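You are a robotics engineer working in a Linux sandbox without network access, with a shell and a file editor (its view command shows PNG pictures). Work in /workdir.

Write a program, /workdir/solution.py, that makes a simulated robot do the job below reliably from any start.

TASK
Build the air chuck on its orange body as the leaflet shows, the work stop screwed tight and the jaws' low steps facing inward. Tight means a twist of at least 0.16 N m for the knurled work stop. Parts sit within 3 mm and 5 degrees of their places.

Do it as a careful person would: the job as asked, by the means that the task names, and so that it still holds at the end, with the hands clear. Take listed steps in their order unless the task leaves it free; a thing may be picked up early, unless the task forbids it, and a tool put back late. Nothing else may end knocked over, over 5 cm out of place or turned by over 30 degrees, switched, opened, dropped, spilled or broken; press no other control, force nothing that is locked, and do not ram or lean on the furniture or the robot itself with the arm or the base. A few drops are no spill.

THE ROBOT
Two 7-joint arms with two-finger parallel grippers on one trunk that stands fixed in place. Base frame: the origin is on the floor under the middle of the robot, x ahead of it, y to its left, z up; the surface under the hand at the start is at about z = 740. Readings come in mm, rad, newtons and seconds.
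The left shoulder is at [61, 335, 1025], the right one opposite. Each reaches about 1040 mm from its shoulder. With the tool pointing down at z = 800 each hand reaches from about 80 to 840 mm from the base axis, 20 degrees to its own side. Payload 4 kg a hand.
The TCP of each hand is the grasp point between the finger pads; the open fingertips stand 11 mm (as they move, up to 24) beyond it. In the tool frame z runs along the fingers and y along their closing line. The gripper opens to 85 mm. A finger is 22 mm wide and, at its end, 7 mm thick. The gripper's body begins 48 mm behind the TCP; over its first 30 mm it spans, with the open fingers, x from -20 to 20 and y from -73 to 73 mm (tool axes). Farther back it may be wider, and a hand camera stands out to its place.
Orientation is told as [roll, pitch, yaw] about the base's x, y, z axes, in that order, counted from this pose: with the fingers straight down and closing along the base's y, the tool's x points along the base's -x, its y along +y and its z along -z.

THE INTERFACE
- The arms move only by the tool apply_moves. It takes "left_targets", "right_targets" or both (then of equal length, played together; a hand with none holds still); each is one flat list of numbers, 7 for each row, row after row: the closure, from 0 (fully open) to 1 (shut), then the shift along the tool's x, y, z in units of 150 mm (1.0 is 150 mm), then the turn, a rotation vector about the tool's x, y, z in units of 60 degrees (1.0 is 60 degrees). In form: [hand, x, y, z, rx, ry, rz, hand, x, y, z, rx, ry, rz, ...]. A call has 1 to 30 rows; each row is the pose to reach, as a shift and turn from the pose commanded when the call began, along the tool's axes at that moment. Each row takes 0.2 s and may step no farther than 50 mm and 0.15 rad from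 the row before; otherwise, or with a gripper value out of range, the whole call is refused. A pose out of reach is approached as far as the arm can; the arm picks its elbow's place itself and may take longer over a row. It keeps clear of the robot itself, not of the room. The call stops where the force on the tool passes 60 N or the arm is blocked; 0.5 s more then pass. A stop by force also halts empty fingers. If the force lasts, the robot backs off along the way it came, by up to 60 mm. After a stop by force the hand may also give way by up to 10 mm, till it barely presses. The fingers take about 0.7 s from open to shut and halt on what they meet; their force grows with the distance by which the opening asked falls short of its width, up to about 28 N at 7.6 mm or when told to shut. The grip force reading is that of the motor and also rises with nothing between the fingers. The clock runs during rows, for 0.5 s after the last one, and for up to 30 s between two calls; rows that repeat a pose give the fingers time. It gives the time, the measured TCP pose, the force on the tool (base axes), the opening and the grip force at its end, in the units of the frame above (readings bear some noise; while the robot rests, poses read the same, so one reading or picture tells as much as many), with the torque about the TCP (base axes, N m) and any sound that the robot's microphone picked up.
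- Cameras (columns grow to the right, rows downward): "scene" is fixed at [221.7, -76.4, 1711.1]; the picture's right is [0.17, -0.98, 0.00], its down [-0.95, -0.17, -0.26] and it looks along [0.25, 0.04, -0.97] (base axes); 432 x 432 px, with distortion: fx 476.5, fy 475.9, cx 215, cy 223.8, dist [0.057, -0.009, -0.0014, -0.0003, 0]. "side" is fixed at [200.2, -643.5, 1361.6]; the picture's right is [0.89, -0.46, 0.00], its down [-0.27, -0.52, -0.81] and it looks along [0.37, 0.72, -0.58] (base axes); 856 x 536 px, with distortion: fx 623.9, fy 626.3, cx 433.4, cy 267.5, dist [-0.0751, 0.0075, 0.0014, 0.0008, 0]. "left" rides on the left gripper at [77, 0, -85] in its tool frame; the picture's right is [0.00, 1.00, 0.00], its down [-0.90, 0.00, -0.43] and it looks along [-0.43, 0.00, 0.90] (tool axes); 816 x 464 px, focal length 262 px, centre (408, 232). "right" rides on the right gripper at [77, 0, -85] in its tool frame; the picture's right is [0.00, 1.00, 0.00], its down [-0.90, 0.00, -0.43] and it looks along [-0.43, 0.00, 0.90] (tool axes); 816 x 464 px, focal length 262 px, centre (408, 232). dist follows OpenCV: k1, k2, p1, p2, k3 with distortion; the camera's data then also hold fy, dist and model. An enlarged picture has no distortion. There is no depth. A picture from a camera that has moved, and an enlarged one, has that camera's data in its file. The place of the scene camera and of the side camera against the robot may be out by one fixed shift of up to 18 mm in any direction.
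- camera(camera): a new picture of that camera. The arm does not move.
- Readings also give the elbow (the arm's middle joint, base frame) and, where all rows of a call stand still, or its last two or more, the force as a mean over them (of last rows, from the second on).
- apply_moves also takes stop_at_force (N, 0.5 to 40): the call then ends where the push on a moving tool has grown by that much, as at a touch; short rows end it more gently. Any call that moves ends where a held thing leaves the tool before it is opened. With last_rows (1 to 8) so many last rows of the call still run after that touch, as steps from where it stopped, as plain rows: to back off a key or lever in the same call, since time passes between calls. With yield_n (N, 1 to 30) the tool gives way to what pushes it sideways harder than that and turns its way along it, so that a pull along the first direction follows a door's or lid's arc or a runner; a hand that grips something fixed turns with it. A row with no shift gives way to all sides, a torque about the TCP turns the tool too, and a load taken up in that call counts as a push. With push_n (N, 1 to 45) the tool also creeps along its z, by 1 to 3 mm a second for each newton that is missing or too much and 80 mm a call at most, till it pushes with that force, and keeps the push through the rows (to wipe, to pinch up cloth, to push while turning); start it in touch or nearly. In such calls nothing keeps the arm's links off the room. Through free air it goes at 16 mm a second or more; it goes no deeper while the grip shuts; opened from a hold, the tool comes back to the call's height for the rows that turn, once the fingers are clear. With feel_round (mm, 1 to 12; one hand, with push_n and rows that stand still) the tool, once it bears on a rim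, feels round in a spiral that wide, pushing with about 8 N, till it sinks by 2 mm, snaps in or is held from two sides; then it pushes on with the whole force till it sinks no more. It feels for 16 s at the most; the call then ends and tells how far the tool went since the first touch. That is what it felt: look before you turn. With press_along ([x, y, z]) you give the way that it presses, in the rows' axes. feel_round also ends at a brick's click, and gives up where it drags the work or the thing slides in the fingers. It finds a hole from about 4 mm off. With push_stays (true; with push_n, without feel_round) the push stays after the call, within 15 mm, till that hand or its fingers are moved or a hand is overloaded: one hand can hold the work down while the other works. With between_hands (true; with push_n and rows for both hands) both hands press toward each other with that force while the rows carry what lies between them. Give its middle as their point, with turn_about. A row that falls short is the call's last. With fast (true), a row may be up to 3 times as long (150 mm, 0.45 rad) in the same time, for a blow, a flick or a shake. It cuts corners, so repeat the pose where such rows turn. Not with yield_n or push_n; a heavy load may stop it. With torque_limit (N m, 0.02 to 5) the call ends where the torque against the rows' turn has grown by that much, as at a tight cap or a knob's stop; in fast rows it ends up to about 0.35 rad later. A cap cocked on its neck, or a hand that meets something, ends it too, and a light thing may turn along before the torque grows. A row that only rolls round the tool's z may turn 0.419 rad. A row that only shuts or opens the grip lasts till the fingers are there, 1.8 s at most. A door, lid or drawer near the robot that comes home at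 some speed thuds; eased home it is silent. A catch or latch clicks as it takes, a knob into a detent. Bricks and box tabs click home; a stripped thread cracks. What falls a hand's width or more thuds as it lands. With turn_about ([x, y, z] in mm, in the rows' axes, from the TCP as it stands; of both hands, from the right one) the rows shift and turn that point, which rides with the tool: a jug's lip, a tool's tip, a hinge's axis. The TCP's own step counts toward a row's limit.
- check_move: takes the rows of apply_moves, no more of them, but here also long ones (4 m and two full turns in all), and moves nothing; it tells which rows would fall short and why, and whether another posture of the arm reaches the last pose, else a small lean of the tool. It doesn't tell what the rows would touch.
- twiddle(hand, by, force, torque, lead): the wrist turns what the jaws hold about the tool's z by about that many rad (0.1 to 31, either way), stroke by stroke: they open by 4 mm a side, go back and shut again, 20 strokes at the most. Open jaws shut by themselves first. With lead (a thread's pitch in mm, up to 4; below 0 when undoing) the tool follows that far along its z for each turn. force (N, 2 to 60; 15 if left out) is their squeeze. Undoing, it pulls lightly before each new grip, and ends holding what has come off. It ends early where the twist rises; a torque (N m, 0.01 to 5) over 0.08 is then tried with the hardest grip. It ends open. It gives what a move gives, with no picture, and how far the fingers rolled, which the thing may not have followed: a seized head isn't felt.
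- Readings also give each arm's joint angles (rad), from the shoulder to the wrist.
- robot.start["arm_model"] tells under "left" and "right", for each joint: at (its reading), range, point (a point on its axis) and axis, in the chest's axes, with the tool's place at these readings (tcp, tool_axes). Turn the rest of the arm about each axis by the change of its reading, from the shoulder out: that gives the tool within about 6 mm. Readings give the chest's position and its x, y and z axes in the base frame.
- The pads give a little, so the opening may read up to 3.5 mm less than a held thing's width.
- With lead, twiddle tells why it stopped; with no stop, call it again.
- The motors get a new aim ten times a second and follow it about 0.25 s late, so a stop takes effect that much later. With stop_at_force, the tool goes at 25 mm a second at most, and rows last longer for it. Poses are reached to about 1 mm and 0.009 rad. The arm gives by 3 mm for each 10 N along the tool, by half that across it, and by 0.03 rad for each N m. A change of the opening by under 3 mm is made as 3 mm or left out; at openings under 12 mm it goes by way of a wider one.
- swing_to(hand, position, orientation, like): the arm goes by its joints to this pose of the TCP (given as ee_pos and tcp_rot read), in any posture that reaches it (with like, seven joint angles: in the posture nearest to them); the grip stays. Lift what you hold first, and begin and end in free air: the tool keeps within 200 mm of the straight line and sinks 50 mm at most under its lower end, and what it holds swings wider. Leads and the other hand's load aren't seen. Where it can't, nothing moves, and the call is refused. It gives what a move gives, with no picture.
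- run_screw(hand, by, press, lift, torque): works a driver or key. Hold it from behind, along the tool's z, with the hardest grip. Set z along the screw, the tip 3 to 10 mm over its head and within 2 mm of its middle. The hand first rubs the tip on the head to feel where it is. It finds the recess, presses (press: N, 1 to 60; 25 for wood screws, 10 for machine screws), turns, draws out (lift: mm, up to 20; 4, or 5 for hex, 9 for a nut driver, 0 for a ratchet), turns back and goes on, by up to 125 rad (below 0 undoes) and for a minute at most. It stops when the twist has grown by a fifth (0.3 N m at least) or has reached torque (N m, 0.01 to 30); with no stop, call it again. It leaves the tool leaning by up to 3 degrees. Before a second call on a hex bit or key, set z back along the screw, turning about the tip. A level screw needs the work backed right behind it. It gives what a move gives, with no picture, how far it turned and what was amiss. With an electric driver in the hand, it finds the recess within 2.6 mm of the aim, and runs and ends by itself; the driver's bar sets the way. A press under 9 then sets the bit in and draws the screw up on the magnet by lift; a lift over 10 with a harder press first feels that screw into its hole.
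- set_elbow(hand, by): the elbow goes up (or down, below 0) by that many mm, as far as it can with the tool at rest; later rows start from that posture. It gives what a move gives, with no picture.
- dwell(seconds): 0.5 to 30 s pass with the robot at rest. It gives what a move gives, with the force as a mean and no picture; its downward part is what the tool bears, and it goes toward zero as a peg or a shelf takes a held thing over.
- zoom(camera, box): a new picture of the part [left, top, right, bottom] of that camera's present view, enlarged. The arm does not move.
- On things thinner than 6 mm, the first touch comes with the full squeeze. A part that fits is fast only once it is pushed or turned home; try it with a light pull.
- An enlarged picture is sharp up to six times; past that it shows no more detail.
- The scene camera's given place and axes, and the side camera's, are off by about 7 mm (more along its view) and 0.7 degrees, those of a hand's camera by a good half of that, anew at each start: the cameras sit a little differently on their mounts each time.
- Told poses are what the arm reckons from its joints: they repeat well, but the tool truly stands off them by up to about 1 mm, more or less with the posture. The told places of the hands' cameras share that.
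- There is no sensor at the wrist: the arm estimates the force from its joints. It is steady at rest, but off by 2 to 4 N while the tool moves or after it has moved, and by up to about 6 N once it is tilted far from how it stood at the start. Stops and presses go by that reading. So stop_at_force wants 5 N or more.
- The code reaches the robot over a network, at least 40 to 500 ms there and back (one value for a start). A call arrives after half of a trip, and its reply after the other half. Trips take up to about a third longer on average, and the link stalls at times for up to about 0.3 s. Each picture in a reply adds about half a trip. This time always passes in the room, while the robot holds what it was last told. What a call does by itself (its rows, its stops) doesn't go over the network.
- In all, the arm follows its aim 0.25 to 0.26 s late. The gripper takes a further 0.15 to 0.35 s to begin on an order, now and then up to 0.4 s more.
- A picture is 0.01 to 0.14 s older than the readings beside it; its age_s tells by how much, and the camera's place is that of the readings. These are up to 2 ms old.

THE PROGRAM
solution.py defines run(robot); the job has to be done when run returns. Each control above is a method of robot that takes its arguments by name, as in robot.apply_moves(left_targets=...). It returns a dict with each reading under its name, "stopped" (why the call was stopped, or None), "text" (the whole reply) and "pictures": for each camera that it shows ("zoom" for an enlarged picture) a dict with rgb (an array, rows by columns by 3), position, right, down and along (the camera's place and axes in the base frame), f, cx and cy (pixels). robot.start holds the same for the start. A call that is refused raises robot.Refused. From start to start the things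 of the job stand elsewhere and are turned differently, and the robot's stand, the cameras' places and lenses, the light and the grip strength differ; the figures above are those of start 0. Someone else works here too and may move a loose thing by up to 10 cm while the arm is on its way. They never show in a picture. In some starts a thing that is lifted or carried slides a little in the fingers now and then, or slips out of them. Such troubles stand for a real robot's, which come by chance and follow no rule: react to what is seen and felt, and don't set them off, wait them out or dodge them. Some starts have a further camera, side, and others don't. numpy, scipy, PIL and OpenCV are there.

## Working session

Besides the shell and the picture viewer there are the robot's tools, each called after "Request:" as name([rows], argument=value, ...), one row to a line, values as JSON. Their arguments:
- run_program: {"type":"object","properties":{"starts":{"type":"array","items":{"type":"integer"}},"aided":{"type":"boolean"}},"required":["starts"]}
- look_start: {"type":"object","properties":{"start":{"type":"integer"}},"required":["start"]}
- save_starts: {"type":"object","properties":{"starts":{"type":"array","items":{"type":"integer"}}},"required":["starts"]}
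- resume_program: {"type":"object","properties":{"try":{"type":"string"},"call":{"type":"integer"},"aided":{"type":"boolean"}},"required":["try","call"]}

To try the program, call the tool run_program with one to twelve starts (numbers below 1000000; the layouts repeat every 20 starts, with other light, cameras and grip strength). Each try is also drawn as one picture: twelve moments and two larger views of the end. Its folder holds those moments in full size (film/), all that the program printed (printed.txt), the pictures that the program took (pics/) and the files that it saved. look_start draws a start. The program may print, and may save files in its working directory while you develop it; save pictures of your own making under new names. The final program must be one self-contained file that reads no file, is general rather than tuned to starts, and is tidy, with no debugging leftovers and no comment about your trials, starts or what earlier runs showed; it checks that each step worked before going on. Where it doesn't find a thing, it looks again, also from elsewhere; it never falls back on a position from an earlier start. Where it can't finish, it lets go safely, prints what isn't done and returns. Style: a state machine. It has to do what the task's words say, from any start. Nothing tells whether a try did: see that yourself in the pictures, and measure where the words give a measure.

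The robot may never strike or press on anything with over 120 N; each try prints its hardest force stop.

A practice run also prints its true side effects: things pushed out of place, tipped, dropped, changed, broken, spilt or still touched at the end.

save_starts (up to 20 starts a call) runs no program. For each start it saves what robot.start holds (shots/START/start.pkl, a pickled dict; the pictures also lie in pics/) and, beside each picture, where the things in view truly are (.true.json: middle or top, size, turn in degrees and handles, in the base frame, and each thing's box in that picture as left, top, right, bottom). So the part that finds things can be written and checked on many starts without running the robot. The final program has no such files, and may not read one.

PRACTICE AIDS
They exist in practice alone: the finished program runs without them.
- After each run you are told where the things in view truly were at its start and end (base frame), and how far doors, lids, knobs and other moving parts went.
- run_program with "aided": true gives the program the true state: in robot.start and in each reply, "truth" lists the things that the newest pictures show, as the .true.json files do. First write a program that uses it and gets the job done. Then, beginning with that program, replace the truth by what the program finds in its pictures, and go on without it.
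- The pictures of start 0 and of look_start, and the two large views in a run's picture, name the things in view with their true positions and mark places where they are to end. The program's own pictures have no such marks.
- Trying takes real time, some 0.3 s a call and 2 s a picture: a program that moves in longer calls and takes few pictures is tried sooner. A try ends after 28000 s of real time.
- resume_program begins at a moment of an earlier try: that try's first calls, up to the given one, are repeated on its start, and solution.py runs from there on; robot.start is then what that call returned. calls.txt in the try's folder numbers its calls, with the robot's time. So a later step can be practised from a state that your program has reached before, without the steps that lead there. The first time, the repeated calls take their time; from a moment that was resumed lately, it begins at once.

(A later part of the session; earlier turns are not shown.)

Request:
run_program(starts=[220,221,222,223,224,225,226,227,228,229])

```text
start 220: the program ran to its end; ended at 526 s after 238 calls; force stops 0; side effects: none; picture: runs/037_start220/film.png
truly, at the start (base frame, mm): chuck piston middle [417.0, -101.0, 759.0], turned -8.0 degrees; chuck cover middle [602.0, 246.0, 752.0], turned -31.0 degrees; master jaw middle [601.0, -169.0, 759.0], turned 72.0 degrees; stepped top jaw middle [522.0, -147.0, 760.0], turned -177.0 degrees; master jaw middle [396.0, -39.0, 759.0], turned 113.0 degrees; stepped top jaw middle [477.0, -244.0, 760.0], turned -156.0 degrees; master jaw middle [622.0, -58.0, 759.0], turned -107.0 degrees; stepped top jaw middle [525.0, -301.0, 760.0], turned -57.0 degrees; knurled work stop middle [378.0, 233.0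, 747.0], turned -164.0 degrees
truly, at the end (base frame, mm): chuck piston middle [535.0, 30.0, 788.0], turned -8.0 degrees; chuck cover middle [535.0, 30.0, 798.0], turned -90.0 degrees; master jaw middle [573.0, 30.0, 789.0], turned -180.0 degrees; stepped top jaw middle [515.0, -5.0, 820.0], turned -120.0 degrees; master jaw middle [516.0, 63.0, 789.0], turned 120.0 degrees; stepped top jaw middle [515.0, 65.0, 820.0], turned 120.0 degrees; master jaw middle [516.0, -2.0, 789.0], turned -120.0 degrees; stepped top jaw middle [576.0, 30.0, 820.0], turned 0.0 degrees; knurled work stop middle [535.0, 30.0, 817.0], turned 37.0 degrees; orange plug middle [395.0, -507.0, 748.0], turned 0.0 degrees; green plug middle [443.0, -507.0, 748.0], turned 0.0 degrees; soft jaw pack middle [415.0, 472.0, 750.0], turned -4.0 degrees; blue plug middle [491.0, -507.0, 748.0], turned 0.0 degrees; brown sample mailer right inner wall middle [400.0, 571.0, 741.0], turned to 0.0 degrees (shut 90.0, open 0.0); brown sample mailer right wall top middle [400.0, 604.0, 741.0], turned to 0.0 degrees (shut 90.0, open 0.0); brown sample mailer right outer wall middle [400.0, 638.0, 741.0], turned to -0.0 degrees (shut 90.0, open 0.0)
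truly, parts that move: brown sample mailer right inner wall turns from 90 (shut) to 0 (open) degrees: 0 at the start, 0 to 0 on the way, 0 at the end; brown sample mailer right wall top turns from 90 (shut) to 0 (open) degrees: 0 at the start, 0 to 0 on the way, 0 at the end; brown sample mailer right outer wall turns from 90 (shut) to 0 (open) degrees: -0 at the start, -0 to -0 on the way, -0 at the end; brown sample mailer right front ear turns from 90 (shut) to 0 (open) degrees: -0 at the start, -0 to -0 on the way, -0 at the end; brown sample mailer right back ear turns from 90 (shut) to 0 (open) degrees: 0 at the start, 0 to 0 on the way, 0 at the end; brown sample mailer right lid wing turns from 90 (shut) to 0 (open) degrees: 0 at the start, 0 to 0 on the way, 0 at the end
Setback in carry: the right arm stopped short: stopped in row 6 (right hand): the held thing left the tool; the commanded pose is now the measured one
The chuck is built: all parts are in their places and the work stop is tight.

start 221: the program ran to its end; ended at 653 s after 291 calls; force stops 0; side effects: none; picture: runs/037_start221/film.png
truly, at the start (base frame, mm): chuck piston middle [412.0, 97.0, 759.0], turned 13.0 degrees; chuck cover middle [473.0, 228.0, 752.0], turned 17.0 degrees; master jaw middle [412.0, 11.0, 759.0], turned 65.0 degrees; stepped top jaw middle [357.0, 49.0, 760.0], turned -35.0 degrees; master jaw middle [534.0, -249.0, 759.0], turned 98.0 degrees; stepped top jaw middle [411.0, -96.0, 760.0], turned -131.0 degrees; master jaw middle [656.0, 127.0, 759.0], turned 38.0 degrees; stepped top jaw middle [487.0, -128.0, 760.0], turned 161.0 degrees; knurled work stop middle [362.0, 234.0, 747.0], turned 84.0 degrees; soft jaw pack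 middle [415.0, 472.0, 750.0], turned -4.0 degrees; air chuck leaflet middle [813.0, 41.0, 873.0], turned -91.0 degrees
truly, at the end (base frame, mm): chuck piston middle [535.0, 30.0, 789.0], turned 8.0 degrees; chuck cover middle [535.0, 30.0, 798.0], turned 30.0 degrees; master jaw middle [516.0, -3.0, 789.0], turned 60.0 degrees; stepped top jaw middle [576.0, 30.0, 820.0], turned 0.0 degrees; master jaw middle [516.0, 63.0, 789.0], turned 120.0 degrees; stepped top jaw middle [515.0, -6.0, 820.0], turned -120.0 degrees; master jaw middle [573.0, 30.0, 789.0], turned 0.0 degrees; stepped top jaw middle [515.0, 66.0, 820.0], turned 120.0 degrees; knurled work stop middle [535.0, 30.0, 817.0], turned -70.0 degrees; soft jaw pack middle [415.0, 472.0, 750.0], turned -4.0 degrees; orange plug middle [395.0, -507.0, 748.0], turned 0.0 degrees; green plug middle [443.0, -507.0, 748.0], turned 0.0 degrees; blue plug middle [491.0, -507.0, 748.0], turned 0.0 degrees; brown sample mailer right inner wall middle [400.0, 571.0, 741.0], turned to 0.0 degrees (shut 90.0, open 0.0); brown sample mailer right wall top middle [400.0, 604.0, 741.0], turned to 0.0 degrees (shut 90.0, open 0.0); brown sample mailer right outer wall middle [400.0, 638.0, 741.0], turned to -0.0 degrees (shut 90.0, open 0.0)
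truly, parts that move: brown sample mailer right inner wall turns from 90 (shut) to 0 (open) degrees: 0 at the start, 0 to 0 on the way, 0 at the end; brown sample mailer right wall top turns from 90 (shut) to 0 (open) degrees: 0 at the start, 0 to 0 on the way, 0 at the end; brown sample mailer right outer wall turns from 90 (shut) to 0 (open) degrees: -0 at the start, -0 to -0 on the way, -0 at the end; brown sample mailer right back ear turns from 90 (shut) to 0 (open) degrees: 0 at the start, 0 to 0 on the way, 0 at the end; brown sample mailer right front ear turns from 90 (shut) to 0 (open) degrees: -0 at the start, -0 to -0 on the way, -0 at the end; brown sample mailer right lid wing turns from 90 (shut) to 0 (open) degrees: 0 at the start, 0 to 0 on the way, 0 at the end
Setback in carry: the right arm stopped short: stopped in row 3 (right hand): the held thing left the tool; the commanded pose is now the measured one
The chuck is built: all parts are in their places and the work stop is tight.

start 222: the program ran to its end; ended at 596 s after 223 calls; force stops 0; side effects: none; picture: runs/037_start222/film.png
truly, at the start (base frame, mm): chuck piston middle [435.0, 238.0, 759.0], turned -9.0 degrees; chuck cover middle [626.0, 219.0, 752.0], turned 154.0 degrees; master jaw middle [506.0, -120.0, 759.0], turned -96.0 degrees; stepped top jaw middle [545.0, -185.0, 760.0], turned 161.0 degrees; master jaw middle [491.0, -71.0, 759.0], turned 157.0 degrees; stepped top jaw middle [589.0, -347.0, 760.0], turned 8.0 degrees; master jaw middle [469.0, 30.0, 759.0], turned -53.0 degrees; stepped top jaw middle [700.0, -61.0, 760.0], turned -164.0 degrees; knurled work stop middle [431.0, 86.0, 747.0], turned 97.0 degrees; soft jaw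 pack middle [465.0, 422.0, 750.0], turned -4.0 degrees; brown sample mailer right inner wall middle [450.0, 521.0, 741.0], turned to 0.0 degrees (shut 90.0, open 0.0); brown sample mailer right wall top middle [450.0, 554.0, 741.0], turned to 0.0 degrees (shut 90.0, open 0.0)
truly, at the end (base frame, mm): chuck piston middle [585.0, -20.0, 788.0], turned -39.0 degrees; chuck cover middle [585.0, -20.0, 798.0], turned 150.0 degrees; master jaw middle [566.0, -53.0, 789.0], turned -120.0 degrees; stepped top jaw middle [564.0, -55.0, 820.0], turned -120.0 degrees; master jaw middle [623.0, -20.0, 789.0], turned -180.0 degrees; stepped top jaw middle [565.0, 16.0, 820.0], turned 120.0 degrees; master jaw middle [566.0, 13.0, 789.0], turned -60.0 degrees; stepped top jaw middle [626.0, -20.0, 820.0], turned 0.0 degrees; knurled work stop middle [585.0, -20.0, 817.0], turned -33.0 degrees; soft jaw pack middle [465.0, 422.0, 750.0], turned -4.0 degrees; brown sample mailer right inner wall middle [450.0, 521.0, 741.0], turned to 0.0 degrees (shut 90.0, open 0.0); orange plug middle [445.0, -558.0, 748.0], turned 0.0 degrees; brown sample mailer right wall top middle [450.0, 554.0, 741.0], turned to 0.0 degrees (shut 90.0, open 0.0); green plug middle [493.0, -558.0, 748.0], turned 0.0 degrees; brown sample mailer right outer wall middle [450.0, 588.0, 741.0], turned to -0.0 degrees (shut 90.0, open 0.0); brown sample mailer right front ear middle [364.0, 597.0, 741.0], turned to -0.0 degrees (shut 90.0, open 0.0)
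truly, parts that move: brown sample mailer right inner wall turns from 90 (shut) to 0 (open) degrees: 0 at the start, 0 to 0 on the way, 0 at the end; brown sample mailer right wall top turns from 90 (shut) to 0 (open) degrees: 0 at the start, 0 to 0 on the way, 0 at the end; brown sample mailer right outer wall turns from 90 (shut) to 0 (open) degrees: -0 at the start, -0 to -0 on the way, -0 at the end; brown sample mailer right front ear turns from 90 (shut) to 0 (open) degrees: -0 at the start, -0 to -0 on the way, -0 at the end; brown sample mailer right back ear turns from 90 (shut) to 0 (open) degrees: 0 at the start, 0 to 0 on the way, 0 at the end
The chuck is built: all parts are in their places and the work stop is tight.

start 223: the program ran to its end; ended at 617 s after 248 calls; force stops 0; side effects: none; picture: runs/037_start223/film.png
truly, at the start (base frame, mm): chuck piston middle [594.0, 118.0, 759.0], turned -41.0 degrees; chuck cover middle [578.0, 261.0, 752.0], turned -179.0 degrees; master jaw middle [527.0, -219.0, 759.0], turned -157.0 degrees; stepped top jaw middle [583.0, -77.0, 760.0], turned 24.0 degrees; master jaw middle [434.0, -334.0, 759.0], turned -26.0 degrees; stepped top jaw middle [520.0, -123.0, 760.0], turned -53.0 degrees; master jaw middle [416.0, -116.0, 759.0], turned 98.0 degrees; stepped top jaw middle [397.0, -30.0, 760.0], turned 155.0 degrees; knurled work stop middle [431.0, 252.0, 747.0], turned -61.0 degrees; blue plug middle [491.0, -507.0, 748.0], turned 0.0 degrees; green plug middle [443.0, -507.0, 748.0], turned 0.0 degrees; air chuck leaflet middle [760.0, 101.0, 873.0], turned -88.0 degrees; orange plug middle [395.0, -507.0, 748.0], turned 0.0 degrees; soft jaw pack middle [415.0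, 472.0, 750.0], turned -4.0 degrees
truly, at the end (base frame, mm): chuck piston middle [535.0, 30.0, 788.0], turned -34.0 degrees; chuck cover middle [535.0, 30.0, 798.0], turned 150.0 degrees; master jaw middle [516.0, -3.0, 789.0], turned -120.0 degrees; stepped top jaw middle [576.0, 30.0, 820.0], turned 0.0 degrees; master jaw middle [573.0, 30.0, 789.0], turned 0.0 degrees; stepped top jaw middle [515.0, -6.0, 820.0], turned -120.0 degrees; master jaw middle [516.0, 63.0, 789.0], turned 120.0 degrees; stepped top jaw middle [515.0, 66.0, 820.0], turned 120.0 degrees; knurled work stop middle [535.0, 30.0, 817.0], turned 140.0 degrees; soft jaw pack middle [415.0, 472.0, 750.0], turned -4.0 degrees; orange plug middle [395.0, -507.0, 748.0], turned 0.0 degrees; green plug middle [443.0, -507.0, 748.0], turned 0.0 degrees; blue plug middle [491.0, -507.0, 748.0], turned 0.0 degrees; brown sample mailer right inner wall middle [400.0, 571.0, 741.0], turned to 0.0 degrees (shut 90.0, open 0.0); brown sample mailer right wall top middle [400.0, 604.0, 741.0], turned to 0.0 degrees (shut 90.0, open 0.0); brown sample mailer right outer wall middle [400.0, 638.0, 741.0], turned to -0.0 degrees (shut 90.0, open 0.0)
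truly, parts that move: brown sample mailer right inner wall turns from 90 (shut) to 0 (open) degrees: 0 at the start, 0 to 0 on the way, 0 at the end; brown sample mailer right wall top turns from 90 (shut) to 0 (open) degrees: 0 at the start, 0 to 0 on the way, 0 at the end; brown sample mailer right outer wall turns from 90 (shut) to 0 (open) degrees: -0 at the start, -0 to -0 on the way, -0 at the end; brown sample mailer right back ear turns from 90 (shut) to 0 (open) degrees: 0 at the start, 0 to 0 on the way, 0 at the end; brown sample mailer right front ear turns from 90 (shut) to 0 (open) degrees: -0 at the start, -0 to -0 on the way, -0 at the end
Setback in carry: the right arm stopped short: stopped in row 6 (right hand): the held thing left the tool; the commanded pose is now the measured one
The chuck is built: all parts are in their places and the work stop is tight.

start 224: the program ran to its end; ended at 557 s after 234 calls; force stops 0; side effects: none; picture: runs/037_start224/film.png
truly, at the start (base frame, mm): chuck piston middle [513.0, -138.0, 759.0], turned 179.0 degrees; chuck cover middle [425.0, 200.0, 752.0], turned -88.0 degrees; master jaw middle [531.0, -189.0, 759.0], turned -74.0 degrees; stepped top jaw middle [452.0, -90.0, 760.0], turned 53.0 degrees; master jaw middle [591.0, -77.0, 759.0], turned -22.0 degrees; stepped top jaw middle [355.0, 24.0, 760.0], turned 33.0 degrees; master jaw middle [309.0, -195.0, 759.0], turned -133.0 degrees; stepped top jaw middle [571.0, -297.0, 760.0], turned 89.0 degrees; knurled work stop middle [560.0, 149.0, 747.0], turned 96.0 degrees; air chuck leaflet middle [749.0, 40.0, 873.0], turned -86.0 degrees; blue plug middle [441.0, -507.0, 748.0], turned 0.0 degrees; green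 plug middle [393.0, -507.0, 748.0], turned 0.0 degrees; orange plug middle [345.0, -507.0, 748.0], turned 0.0 degrees; soft jaw pack middle [365.0, 472.0, 750.0], turned -4.0 degrees
truly, at the end (base frame, mm): chuck piston middle [485.0, 30.0, 788.0], turned -146.0 degrees; chuck cover middle [485.0, 30.0, 798.0], turned -90.0 degrees; master jaw middle [466.0, 63.0, 789.0], turned -60.0 degrees; stepped top jaw middle [526.0, 30.0, 820.0], turned 0.0 degrees; master jaw middle [523.0, 30.0, 789.0], turned 0.0 degrees; stepped top jaw middle [465.0, 65.0, 820.0], turned 120.0 degrees; master jaw middle [466.0, -2.0, 789.0], turned -120.0 degrees; stepped top jaw middle [464.0, -5.0, 820.0], turned -120.0 degrees; knurled work stop middle [485.0, 30.0, 817.0], turned -70.0 degrees; green plug middle [393.0, -507.0, 748.0], turned 0.0 degrees; blue plug middle [441.0, -507.0, 748.0], turned 0.0 degrees; orange plug middle [345.0, -507.0, 748.0], turned 0.0 degrees
truly, parts that move: brown sample mailer right inner wall turns from 90 (shut) to 0 (open) degrees: 0 at the start, 0 to 0 on the way, 0 at the end; brown sample mailer right wall top turns from 90 (shut) to 0 (open) degrees: 0 at the start, 0 to 0 on the way, 0 at the end; brown sample mailer right outer wall turns from 90 (shut) to 0 (open) degrees: -0 at the start, -0 to -0 on the way, -0 at the end; brown sample mailer right back ear turns from 90 (shut) to 0 (open) degrees: 0 at the start, 0 to 0 on the way, 0 at the end; brown sample mailer right lid wing turns from 90 (shut) to 0 (open) degrees: 0 at the start, 0 to 0 on the way, 0 at the end
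Setback in pick: the piston is no longer where it was
The chuck is built: all parts are in their places and the work stop is tight.

start 225: the program ran to its end; ended at 490 s after 219 calls; force stops 0; side effects: none; picture: runs/037_start225/film.png
truly, at the start (base frame, mm): chuck piston middle [534.0, 118.0, 759.0], turned 116.0 degrees; chuck cover middle [643.0, 46.0, 752.0], turned 88.0 degrees; master jaw middle [605.0, -222.0, 759.0], turned -121.0 degrees; stepped top jaw middle [564.0, -280.0, 760.0], turned -64.0 degrees; master jaw middle [408.0, -73.0, 759.0], turned 160.0 degrees; stepped top jaw middle [518.0, -434.0, 760.0], turned 56.0 degrees; master jaw middle [543.0, -345.0, 759.0], turned -49.0 degrees; stepped top jaw middle [450.0, -263.0, 760.0], turned 7.0 degrees; knurled work stop middle [508.0, -196.0, 747.0], turned -110.0 degrees; green plug middle [493.0, -657.0, 748.0], turned 0.0 degrees; orange plug middle [445.0, -657.0, 748.0], turned 0.0 degrees; blue plug middle [541.0, -657.0, 748.0], turned 0.0 degrees; soft jaw pack middle [465.0, 322.0, 750.0], turned -4.0 degrees; air chuck leaflet middle [843.0, -41.0, 873.0], turned -86.0 degrees
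truly, at the end (base frame, mm): chuck piston middle [585.0, -120.0, 788.0], turned 86.0 degrees; chuck cover middle [585.0, -120.0, 798.0], turned 30.0 degrees; master jaw middle [566.0, -153.0, 789.0], turned -120.0 degrees; stepped top jaw middle [565.0, -155.0, 820.0], turned -120.0 degrees; master jaw middle [566.0, -87.0, 789.0], turned 120.0 degrees; stepped top jaw middle [565.0, -84.0, 820.0], turned 120.0 degrees; master jaw middle [623.0, -120.0, 789.0], turned 0.0 degrees; stepped top jaw middle [626.0, -119.0, 820.0], turned 0.0 degrees; knurled work stop middle [585.0, -120.0, 817.0], turned 121.0 degrees; brown sample mailer right inner wall middle [450.0, 421.0, 741.0], turned to 0.0 degrees (shut 90.0, open 0.0); soft jaw pack middle [465.0, 322.0, 750.0], turned -4.0 degrees; brown sample mailer right wall top middle [450.0, 454.0, 741.0], turned to 0.0 degrees (shut 90.0, open 0.0); brown sample mailer right outer wall middle [450.0, 488.0, 741.0], turned to -0.0 degrees (shut 90.0, open 0.0); brown sample mailer right front ear middle [364.0, 497.0, 741.0], turned to -0.0 degrees (shut 90.0, open 0.0); brown sample mailer right back ear middle [535.0, 497.0, 741.0], turned to 0.0 degrees (shut 90.0, open 0.0); brown sample mailer front wall middle [363.0, 617.0, 741.0], turned to 0.0 degrees (shut 90.0, open 0.0)
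truly, parts that move: brown sample mailer right inner wall turns from 90 (shut) to 0 (open) degrees: 0 at the start, 0 to 0 on the way, 0 at the end; brown sample mailer right wall top turns from 90 (shut) to 0 (open) degrees: 0 at the start, 0 to 0 on the way, 0 at the end; brown sample mailer right outer wall turns from 90 (shut) to 0 (open) degrees: -0 at the start, -0 to -0 on the way, -0 at the end; brown sample mailer right front ear turns from 90 (shut) to 0 (open) degrees: -0 at the start, -0 to -0 on the way, -0 at the end; brown sample mailer right back ear turns from 90 (shut) to 0 (open) degrees: 0 at the start, 0 to 0 on the way, 0 at the end; brown sample mailer front wall turns from 90 (shut) to 0 (open) degrees: 0 at the start, 0 to 0 on the way, 0 at the end
The chuck is built: all parts are in their places and the work stop is tight.

start 226: the program ran to its end; ended at 556 s after 218 calls; force stops 0; side effects: none; picture: runs/037_start226/film.png
truly, at the start (base frame, mm): chuck piston middle [441.0, 141.0, 759.0], turned -16.0 degrees; chuck cover middle [565.0, 134.0, 752.0], turned 82.0 degrees; master jaw middle [525.0, 36.0, 759.0], turned -174.0 degrees; stepped top jaw middle [402.0, 79.0, 760.0], turned -105.0 degrees; master jaw middle [505.0, -430.0, 759.0], turned 145.0 degrees; stepped top jaw middle [697.0, -241.0, 760.0], turned -52.0 degrees; master jaw middle [701.0, -71.0, 759.0], turned 14.0 degrees; stepped top jaw middle [661.0, 17.0, 760.0], turned 134.0 degrees; knurled work stop middle [517.0, -176.0, 747.0], turned 147.0 degrees; soft jaw pack middle [465.0, 372.0, 750.0], turned -4.0 degrees; orange plug middle [445.0, -607.0, 748.0], turned 0.0 degrees; green plug middle [493.0, -607.0,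 748.0], turned 0.0 degrees; blue plug middle [541.0, -607.0, 748.0], turned 0.0 degrees; brown sample mailer right inner wall middle [450.0, 471.0, 741.0], turned to 0.0 degrees (shut 90.0, open 0.0)
truly, at the end (base frame, mm): chuck piston middle [585.0, -70.0, 788.0], turned -46.0 degrees; chuck cover middle [585.0, -69.0, 798.0], turned 30.0 degrees; master jaw middle [623.0, -70.0, 789.0], turned -180.0 degrees; stepped top jaw middle [565.0, -105.0, 820.0], turned -120.0 degrees; master jaw middle [566.0, -103.0, 789.0], turned -120.0 degrees; stepped top jaw middle [626.0, -70.0, 820.0], turned 0.0 degrees; master jaw middle [566.0, -37.0, 789.0], turned -60.0 degrees; stepped top jaw middle [565.0, -34.0, 820.0], turned 120.0 degrees; knurled work stop middle [585.0, -70.0, 817.0], turned 18.0 degrees; soft jaw pack middle [465.0, 372.0, 750.0], turned -4.0 degrees; brown sample mailer right inner wall middle [450.0, 471.0, 741.0], turned to 0.0 degrees (shut 90.0, open 0.0); brown sample mailer right wall top middle [450.0, 504.0, 741.0], turned to 0.0 degrees (shut 90.0, open 0.0); brown sample mailer right outer wall middle [450.0, 538.0, 741.0], turned to -0.0 degrees (shut 90.0, open 0.0); brown sample mailer right front ear middle [364.0, 547.0, 741.0], turned to -0.0 degrees (shut 90.0, open 0.0); brown sample mailer right back ear middle [535.0, 547.0, 741.0], turned to 0.0 degrees (shut 90.0, open 0.0); orange plug middle [445.0, -607.0, 748.0], turned 0.0 degrees
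truly, parts that move: brown sample mailer right inner wall turns from 90 (shut) to 0 (open) degrees: 0 at the start, 0 to 0 on the way, 0 at the end; brown sample mailer right wall top turns from 90 (shut) to 0 (open) degrees: 0 at the start, 0 to 0 on the way, 0 at the end; brown sample mailer right outer wall turns from 90 (shut) to 0 (open) degrees: -0 at the start, -0 to -0 on the way, -0 at the end; brown sample mailer right front ear turns from 90 (shut) to 0 (open) degrees: -0 at the start, -0 to -0 on the way, -0 at the end; brown sample mailer right back ear turns from 90 (shut) to 0 (open) degrees: 0 at the start, 0 to 0 on the way, 0 at the end; brown sample mailer front wall turns from 90 (shut) to 0 (open) degrees: 0 at the start, 0 to 0 on the way, 0 at the end
The chuck is built: all parts are in their places and the work stop is tight.

start 227: the program ran to its end; ended at 732 s after 286 calls; force stops 0; side effects: none; picture: runs/037_start227/film.png
truly, at the start (base frame, mm): chuck piston middle [470.0, 311.0, 759.0], turned -66.0 degrees; chuck cover middle [502.0, 187.0, 752.0], turned 107.0 degrees; master jaw middle [450.0, -282.0, 759.0], turned 155.0 degrees; stepped top jaw middle [548.0, -94.0, 760.0], turned 117.0 degrees; master jaw middle [474.0, -113.0, 759.0], turned 174.0 degrees; stepped top jaw middle [537.0, -269.0, 760.0], turned 62.0 degrees; master jaw middle [391.0, -148.0, 759.0], turned -48.0 degrees; stepped top jaw middle [389.0, 99.0, 760.0], turned 168.0 degrees; knurled work stop middle [375.0, 313.0, 747.0], turned -37.0 degrees; soft jaw pack middle [415.0, 472.0, 750.0], turned -4.0 degrees; blue plug middle [491.0, -507.0, 748.0], turned 0.0 degrees; air chuck leaflet middle [788.0, -57.0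, 873.0], turned -88.0 degrees; green plug middle [443.0, -507.0, 748.0], turned 0.0 degrees; orange plug middle [395.0, -507.0, 748.0], turned 0.0 degrees
truly, at the end (base frame, mm): chuck piston middle [535.0, 30.0, 788.0], turned -93.0 degrees; chuck cover middle [536.0, 30.0, 798.0], turned 30.0 degrees; master jaw middle [516.0, -3.0, 789.0], turned -120.0 degrees; stepped top jaw middle [514.0, 65.0, 820.0], turned 120.0 degrees; master jaw middle [573.0, 30.0, 789.0], turned -180.0 degrees; stepped top jaw middle [576.0, 30.0, 820.0], turned 0.0 degrees; master jaw middle [516.0, 63.0, 789.0], turned -60.0 degrees; stepped top jaw middle [515.0, -6.0, 820.0], turned -120.0 degrees; knurled work stop middle [535.0, 30.0, 817.0], turned 174.0 degrees; soft jaw pack middle [415.0, 472.0, 750.0], turned -4.0 degrees; orange plug middle [395.0, -507.0, 748.0], turned 0.0 degrees; green plug middle [443.0, -507.0, 748.0], turned 0.0 degrees; blue plug middle [491.0, -507.0, 748.0], turned 0.0 degrees; brown sample mailer right inner wall middle [400.0, 571.0, 741.0], turned to 0.0 degrees (shut 90.0, open 0.0); brown sample mailer right wall top middle [400.0, 604.0, 741.0], turned to 0.0 degrees (shut 90.0, open 0.0); brown sample mailer right outer wall middle [400.0, 638.0, 741.0], turned to -0.0 degrees (shut 90.0, open 0.0)
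truly, parts that move: brown sample mailer right inner wall turns from 90 (shut) to 0 (open) degrees: 0 at the start, 0 to 0 on the way, 0 at the end; brown sample mailer right wall top turns from 90 (shut) to 0 (open) degrees: 0 at the start, 0 to 0 on the way, 0 at the end; brown sample mailer right outer wall turns from 90 (shut) to 0 (open) degrees: -0 at the start, -0 to -0 on the way, -0 at the end; brown sample mailer right back ear turns from 90 (shut) to 0 (open) degrees: 0 at the start, 0 to 0 on the way, 0 at the end; brown sample mailer right front ear turns from 90 (shut) to 0 (open) degrees: -0 at the start, -0 to -0 on the way, -0 at the end
Setback in pick: the master jaw is no longer where it was
Setback in carry: the left arm stopped short: stopped in row 6 (left hand): the held thing left the tool; the commanded pose is now the measured one
Setback in carry: the right arm stopped short: stopped in row 7 (right hand): the held thing left the tool; the commanded pose is now the measured one
The chuck is built: all parts are in their places and the work stop is tight.

start 228: the program ran to its end; ended at 493 s after 223 calls; force stops 0; side effects: none; picture: runs/037_start228/film.png
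truly, at the start (base frame, mm): chuck piston middle [322.0, 330.0, 759.0], turned -122.0 degrees; chuck cover middle [462.0, 236.0, 752.0], turned 179.0 degrees; master jaw middle [494.0, -115.0, 759.0], turned 48.0 degrees; stepped top jaw middle [527.0, -49.0, 760.0], turned 71.0 degrees; master jaw middle [299.0, -236.0, 759.0], turned 142.0 degrees; stepped top jaw middle [403.0, -119.0, 760.0], turned 127.0 degrees; master jaw middle [583.0, 200.0, 759.0], turned -148.0 degrees; stepped top jaw middle [618.0, 73.0, 760.0], turned 75.0 degrees; knurled work stop middle [562.0, 315.0, 747.0], turned 134.0 degrees; soft jaw pack middle [365.0, 522.0, 750.0], turned -4.0 degrees; air chuck leaflet middle [767.0, 155.0, 873.0], turned -89.0 degrees
truly, at the end (base frame, mm): chuck piston middle [485.0, 80.0, 788.0], turned -152.0 degrees; chuck cover middle [486.0, 80.0, 798.0], turned 150.0 degrees; master jaw middle [466.0, 47.0, 789.0], turned 60.0 degrees; stepped top jaw middle [465.0, 116.0, 820.0], turned 120.0 degrees; master jaw middle [466.0, 113.0, 789.0], turned 120.0 degrees; stepped top jaw middle [464.0, 45.0, 820.0], turned -120.0 degrees; master jaw middle [523.0, 80.0, 789.0], turned 180.0 degrees; stepped top jaw middle [526.0, 81.0, 820.0], turned 0.0 degrees; knurled work stop middle [485.0, 80.0, 817.0], turned -21.0 degrees; green plug middle [393.0, -458.0, 748.0], turned 0.0 degrees; blue plug middle [441.0, -458.0, 748.0], turned 0.0 degrees; orange plug middle [345.0, -458.0, 748.0], turned 0.0 degrees; soft jaw pack middle [365.0, 522.0, 750.0], turned -4.0 degrees; brown sample mailer right inner wall middle [350.0, 621.0, 741.0], turned to 0.0 degrees (shut 90.0, open 0.0); brown sample mailer right wall top middle [350.0, 654.0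, 741.0], turned to 0.0 degrees (shut 90.0, open 0.0); brown sample mailer right outer wall middle [350.0, 688.0, 741.0], turned to -0.0 degrees (shut 90.0, open 0.0)
truly, parts that move: brown sample mailer right inner wall turns from 90 (shut) to 0 (open) degrees: 0 at the start, 0 to 0 on the way, 0 at the end; brown sample mailer right wall top turns from 90 (shut) to 0 (open) degrees: 0 at the start, 0 to 0 on the way, 0 at the end; brown sample mailer right outer wall turns from 90 (shut) to 0 (open) degrees: -0 at the start, -0 to -0 on the way, -0 at the end; brown sample mailer right back ear turns from 90 (shut) to 0 (open) degrees: 0 at the start, 0 to 0 on the way, 0 at the end; brown sample mailer right lid wing turns from 90 (shut) to 0 (open) degrees: 0 at the start, 0 to 0 on the way, 0 at the end
The chuck is built: all parts are in their places and the work stop is tight.

start 229: the program ran to its end; ended at 523 s after 224 calls; force stops 0; side effects: none; picture: runs/037_start229/film.png
truly, at the start (base frame, mm): chuck piston middle [398.0, -126.0, 759.0], turned -173.0 degrees; chuck cover middle [574.0, 103.0, 752.0], turned 127.0 degrees; master jaw middle [684.0, -222.0, 759.0], turned 97.0 degrees; stepped top jaw middle [374.0, -304.0, 760.0], turned 23.0 degrees; master jaw middle [653.0, -123.0, 759.0], turned -162.0 degrees; stepped top jaw middle [662.0, -50.0, 760.0], turned 52.0 degrees; master jaw middle [457.0, -390.0, 759.0], turned -172.0 degrees; stepped top jaw middle [526.0, -365.0, 760.0], turned -59.0 degrees; knurled work stop middle [392.0, 144.0, 747.0], turned -46.0 degrees; blue plug middle [491.0, -608.0, 748.0], turned 0.0 degrees; green plug middle [443.0, -608.0, 748.0], turned 0.0 degrees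; orange plug middle [395.0, -608.0, 748.0], turned 0.0 degrees; soft jaw pack middle [415.0, 372.0, 750.0], turned -4.0 degrees; air chuck leaflet middle [822.0, -79.0, 873.0], turned -90.0 degrees
truly, at the end (base frame, mm): chuck piston middle [535.0, -70.0, 788.0], turned -174.0 degrees; chuck cover middle [536.0, -70.0, 798.0], turned 150.0 degrees; master jaw middle [516.0, -37.0, 789.0], turned 120.0 degrees; stepped top jaw middle [514.0, -34.0, 820.0], turned 120.0 degrees; master jaw middle [573.0, -70.0, 789.0], turned -180.0 degrees; stepped top jaw middle [576.0, -69.0, 820.0], turned 0.0 degrees; master jaw middle [516.0, -103.0, 789.0], turned -120.0 degrees; stepped top jaw middle [515.0, -105.0, 820.0], turned -120.0 degrees; knurled work stop middle [535.0, -70.0, 817.0], turned 55.0 degrees; soft jaw pack middle [415.0, 372.0, 750.0], turned -4.0 degrees; brown sample mailer right inner wall middle [400.0, 471.0, 741.0], turned to 0.0 degrees (shut 90.0, open 0.0); brown sample mailer right wall top middle [400.0, 504.0, 741.0], turned to 0.0 degrees (shut 90.0, open 0.0); brown sample mailer right outer wall middle [400.0, 538.0, 741.0], turned to -0.0 degrees (shut 90.0, open 0.0); brown sample mailer right back ear middle [486.0, 547.0, 741.0], turned to 0.0 degrees (shut 90.0, open 0.0); brown sample mailer right front ear middle [314.0, 547.0, 741.0], turned to -0.0 degrees (shut 90.0, open 0.0); orange plug middle [395.0, -608.0, 748.0], turned 0.0 degrees
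truly, parts that move: brown sample mailer right inner wall turns from 90 (shut) to 0 (open) degrees: 0 at the start, 0 to 0 on the way, 0 at the end; brown sample mailer right wall top turns from 90 (shut) to 0 (open) degrees: 0 at the start, 0 to 0 on the way, 0 at the end; brown sample mailer right outer wall turns from 90 (shut) to 0 (open) degrees: -0 at the start, -0 to -0 on the way, -0 at the end; brown sample mailer right front ear turns from 90 (shut) to 0 (open) degrees: -0 at the start, -0 to -0 on the way, -0 at the end; brown sample mailer right back ear turns from 90 (shut) to 0 (open) degrees: 0 at the start, 0 to 0 on the way, 0 at the end; brown sample mailer right lid wing turns from 90 (shut) to 0 (open) degrees: 0 at the start, 0 to 0 on the way, 0 at the end
The chuck is built: all parts are in their places and the work stop is tight.
```

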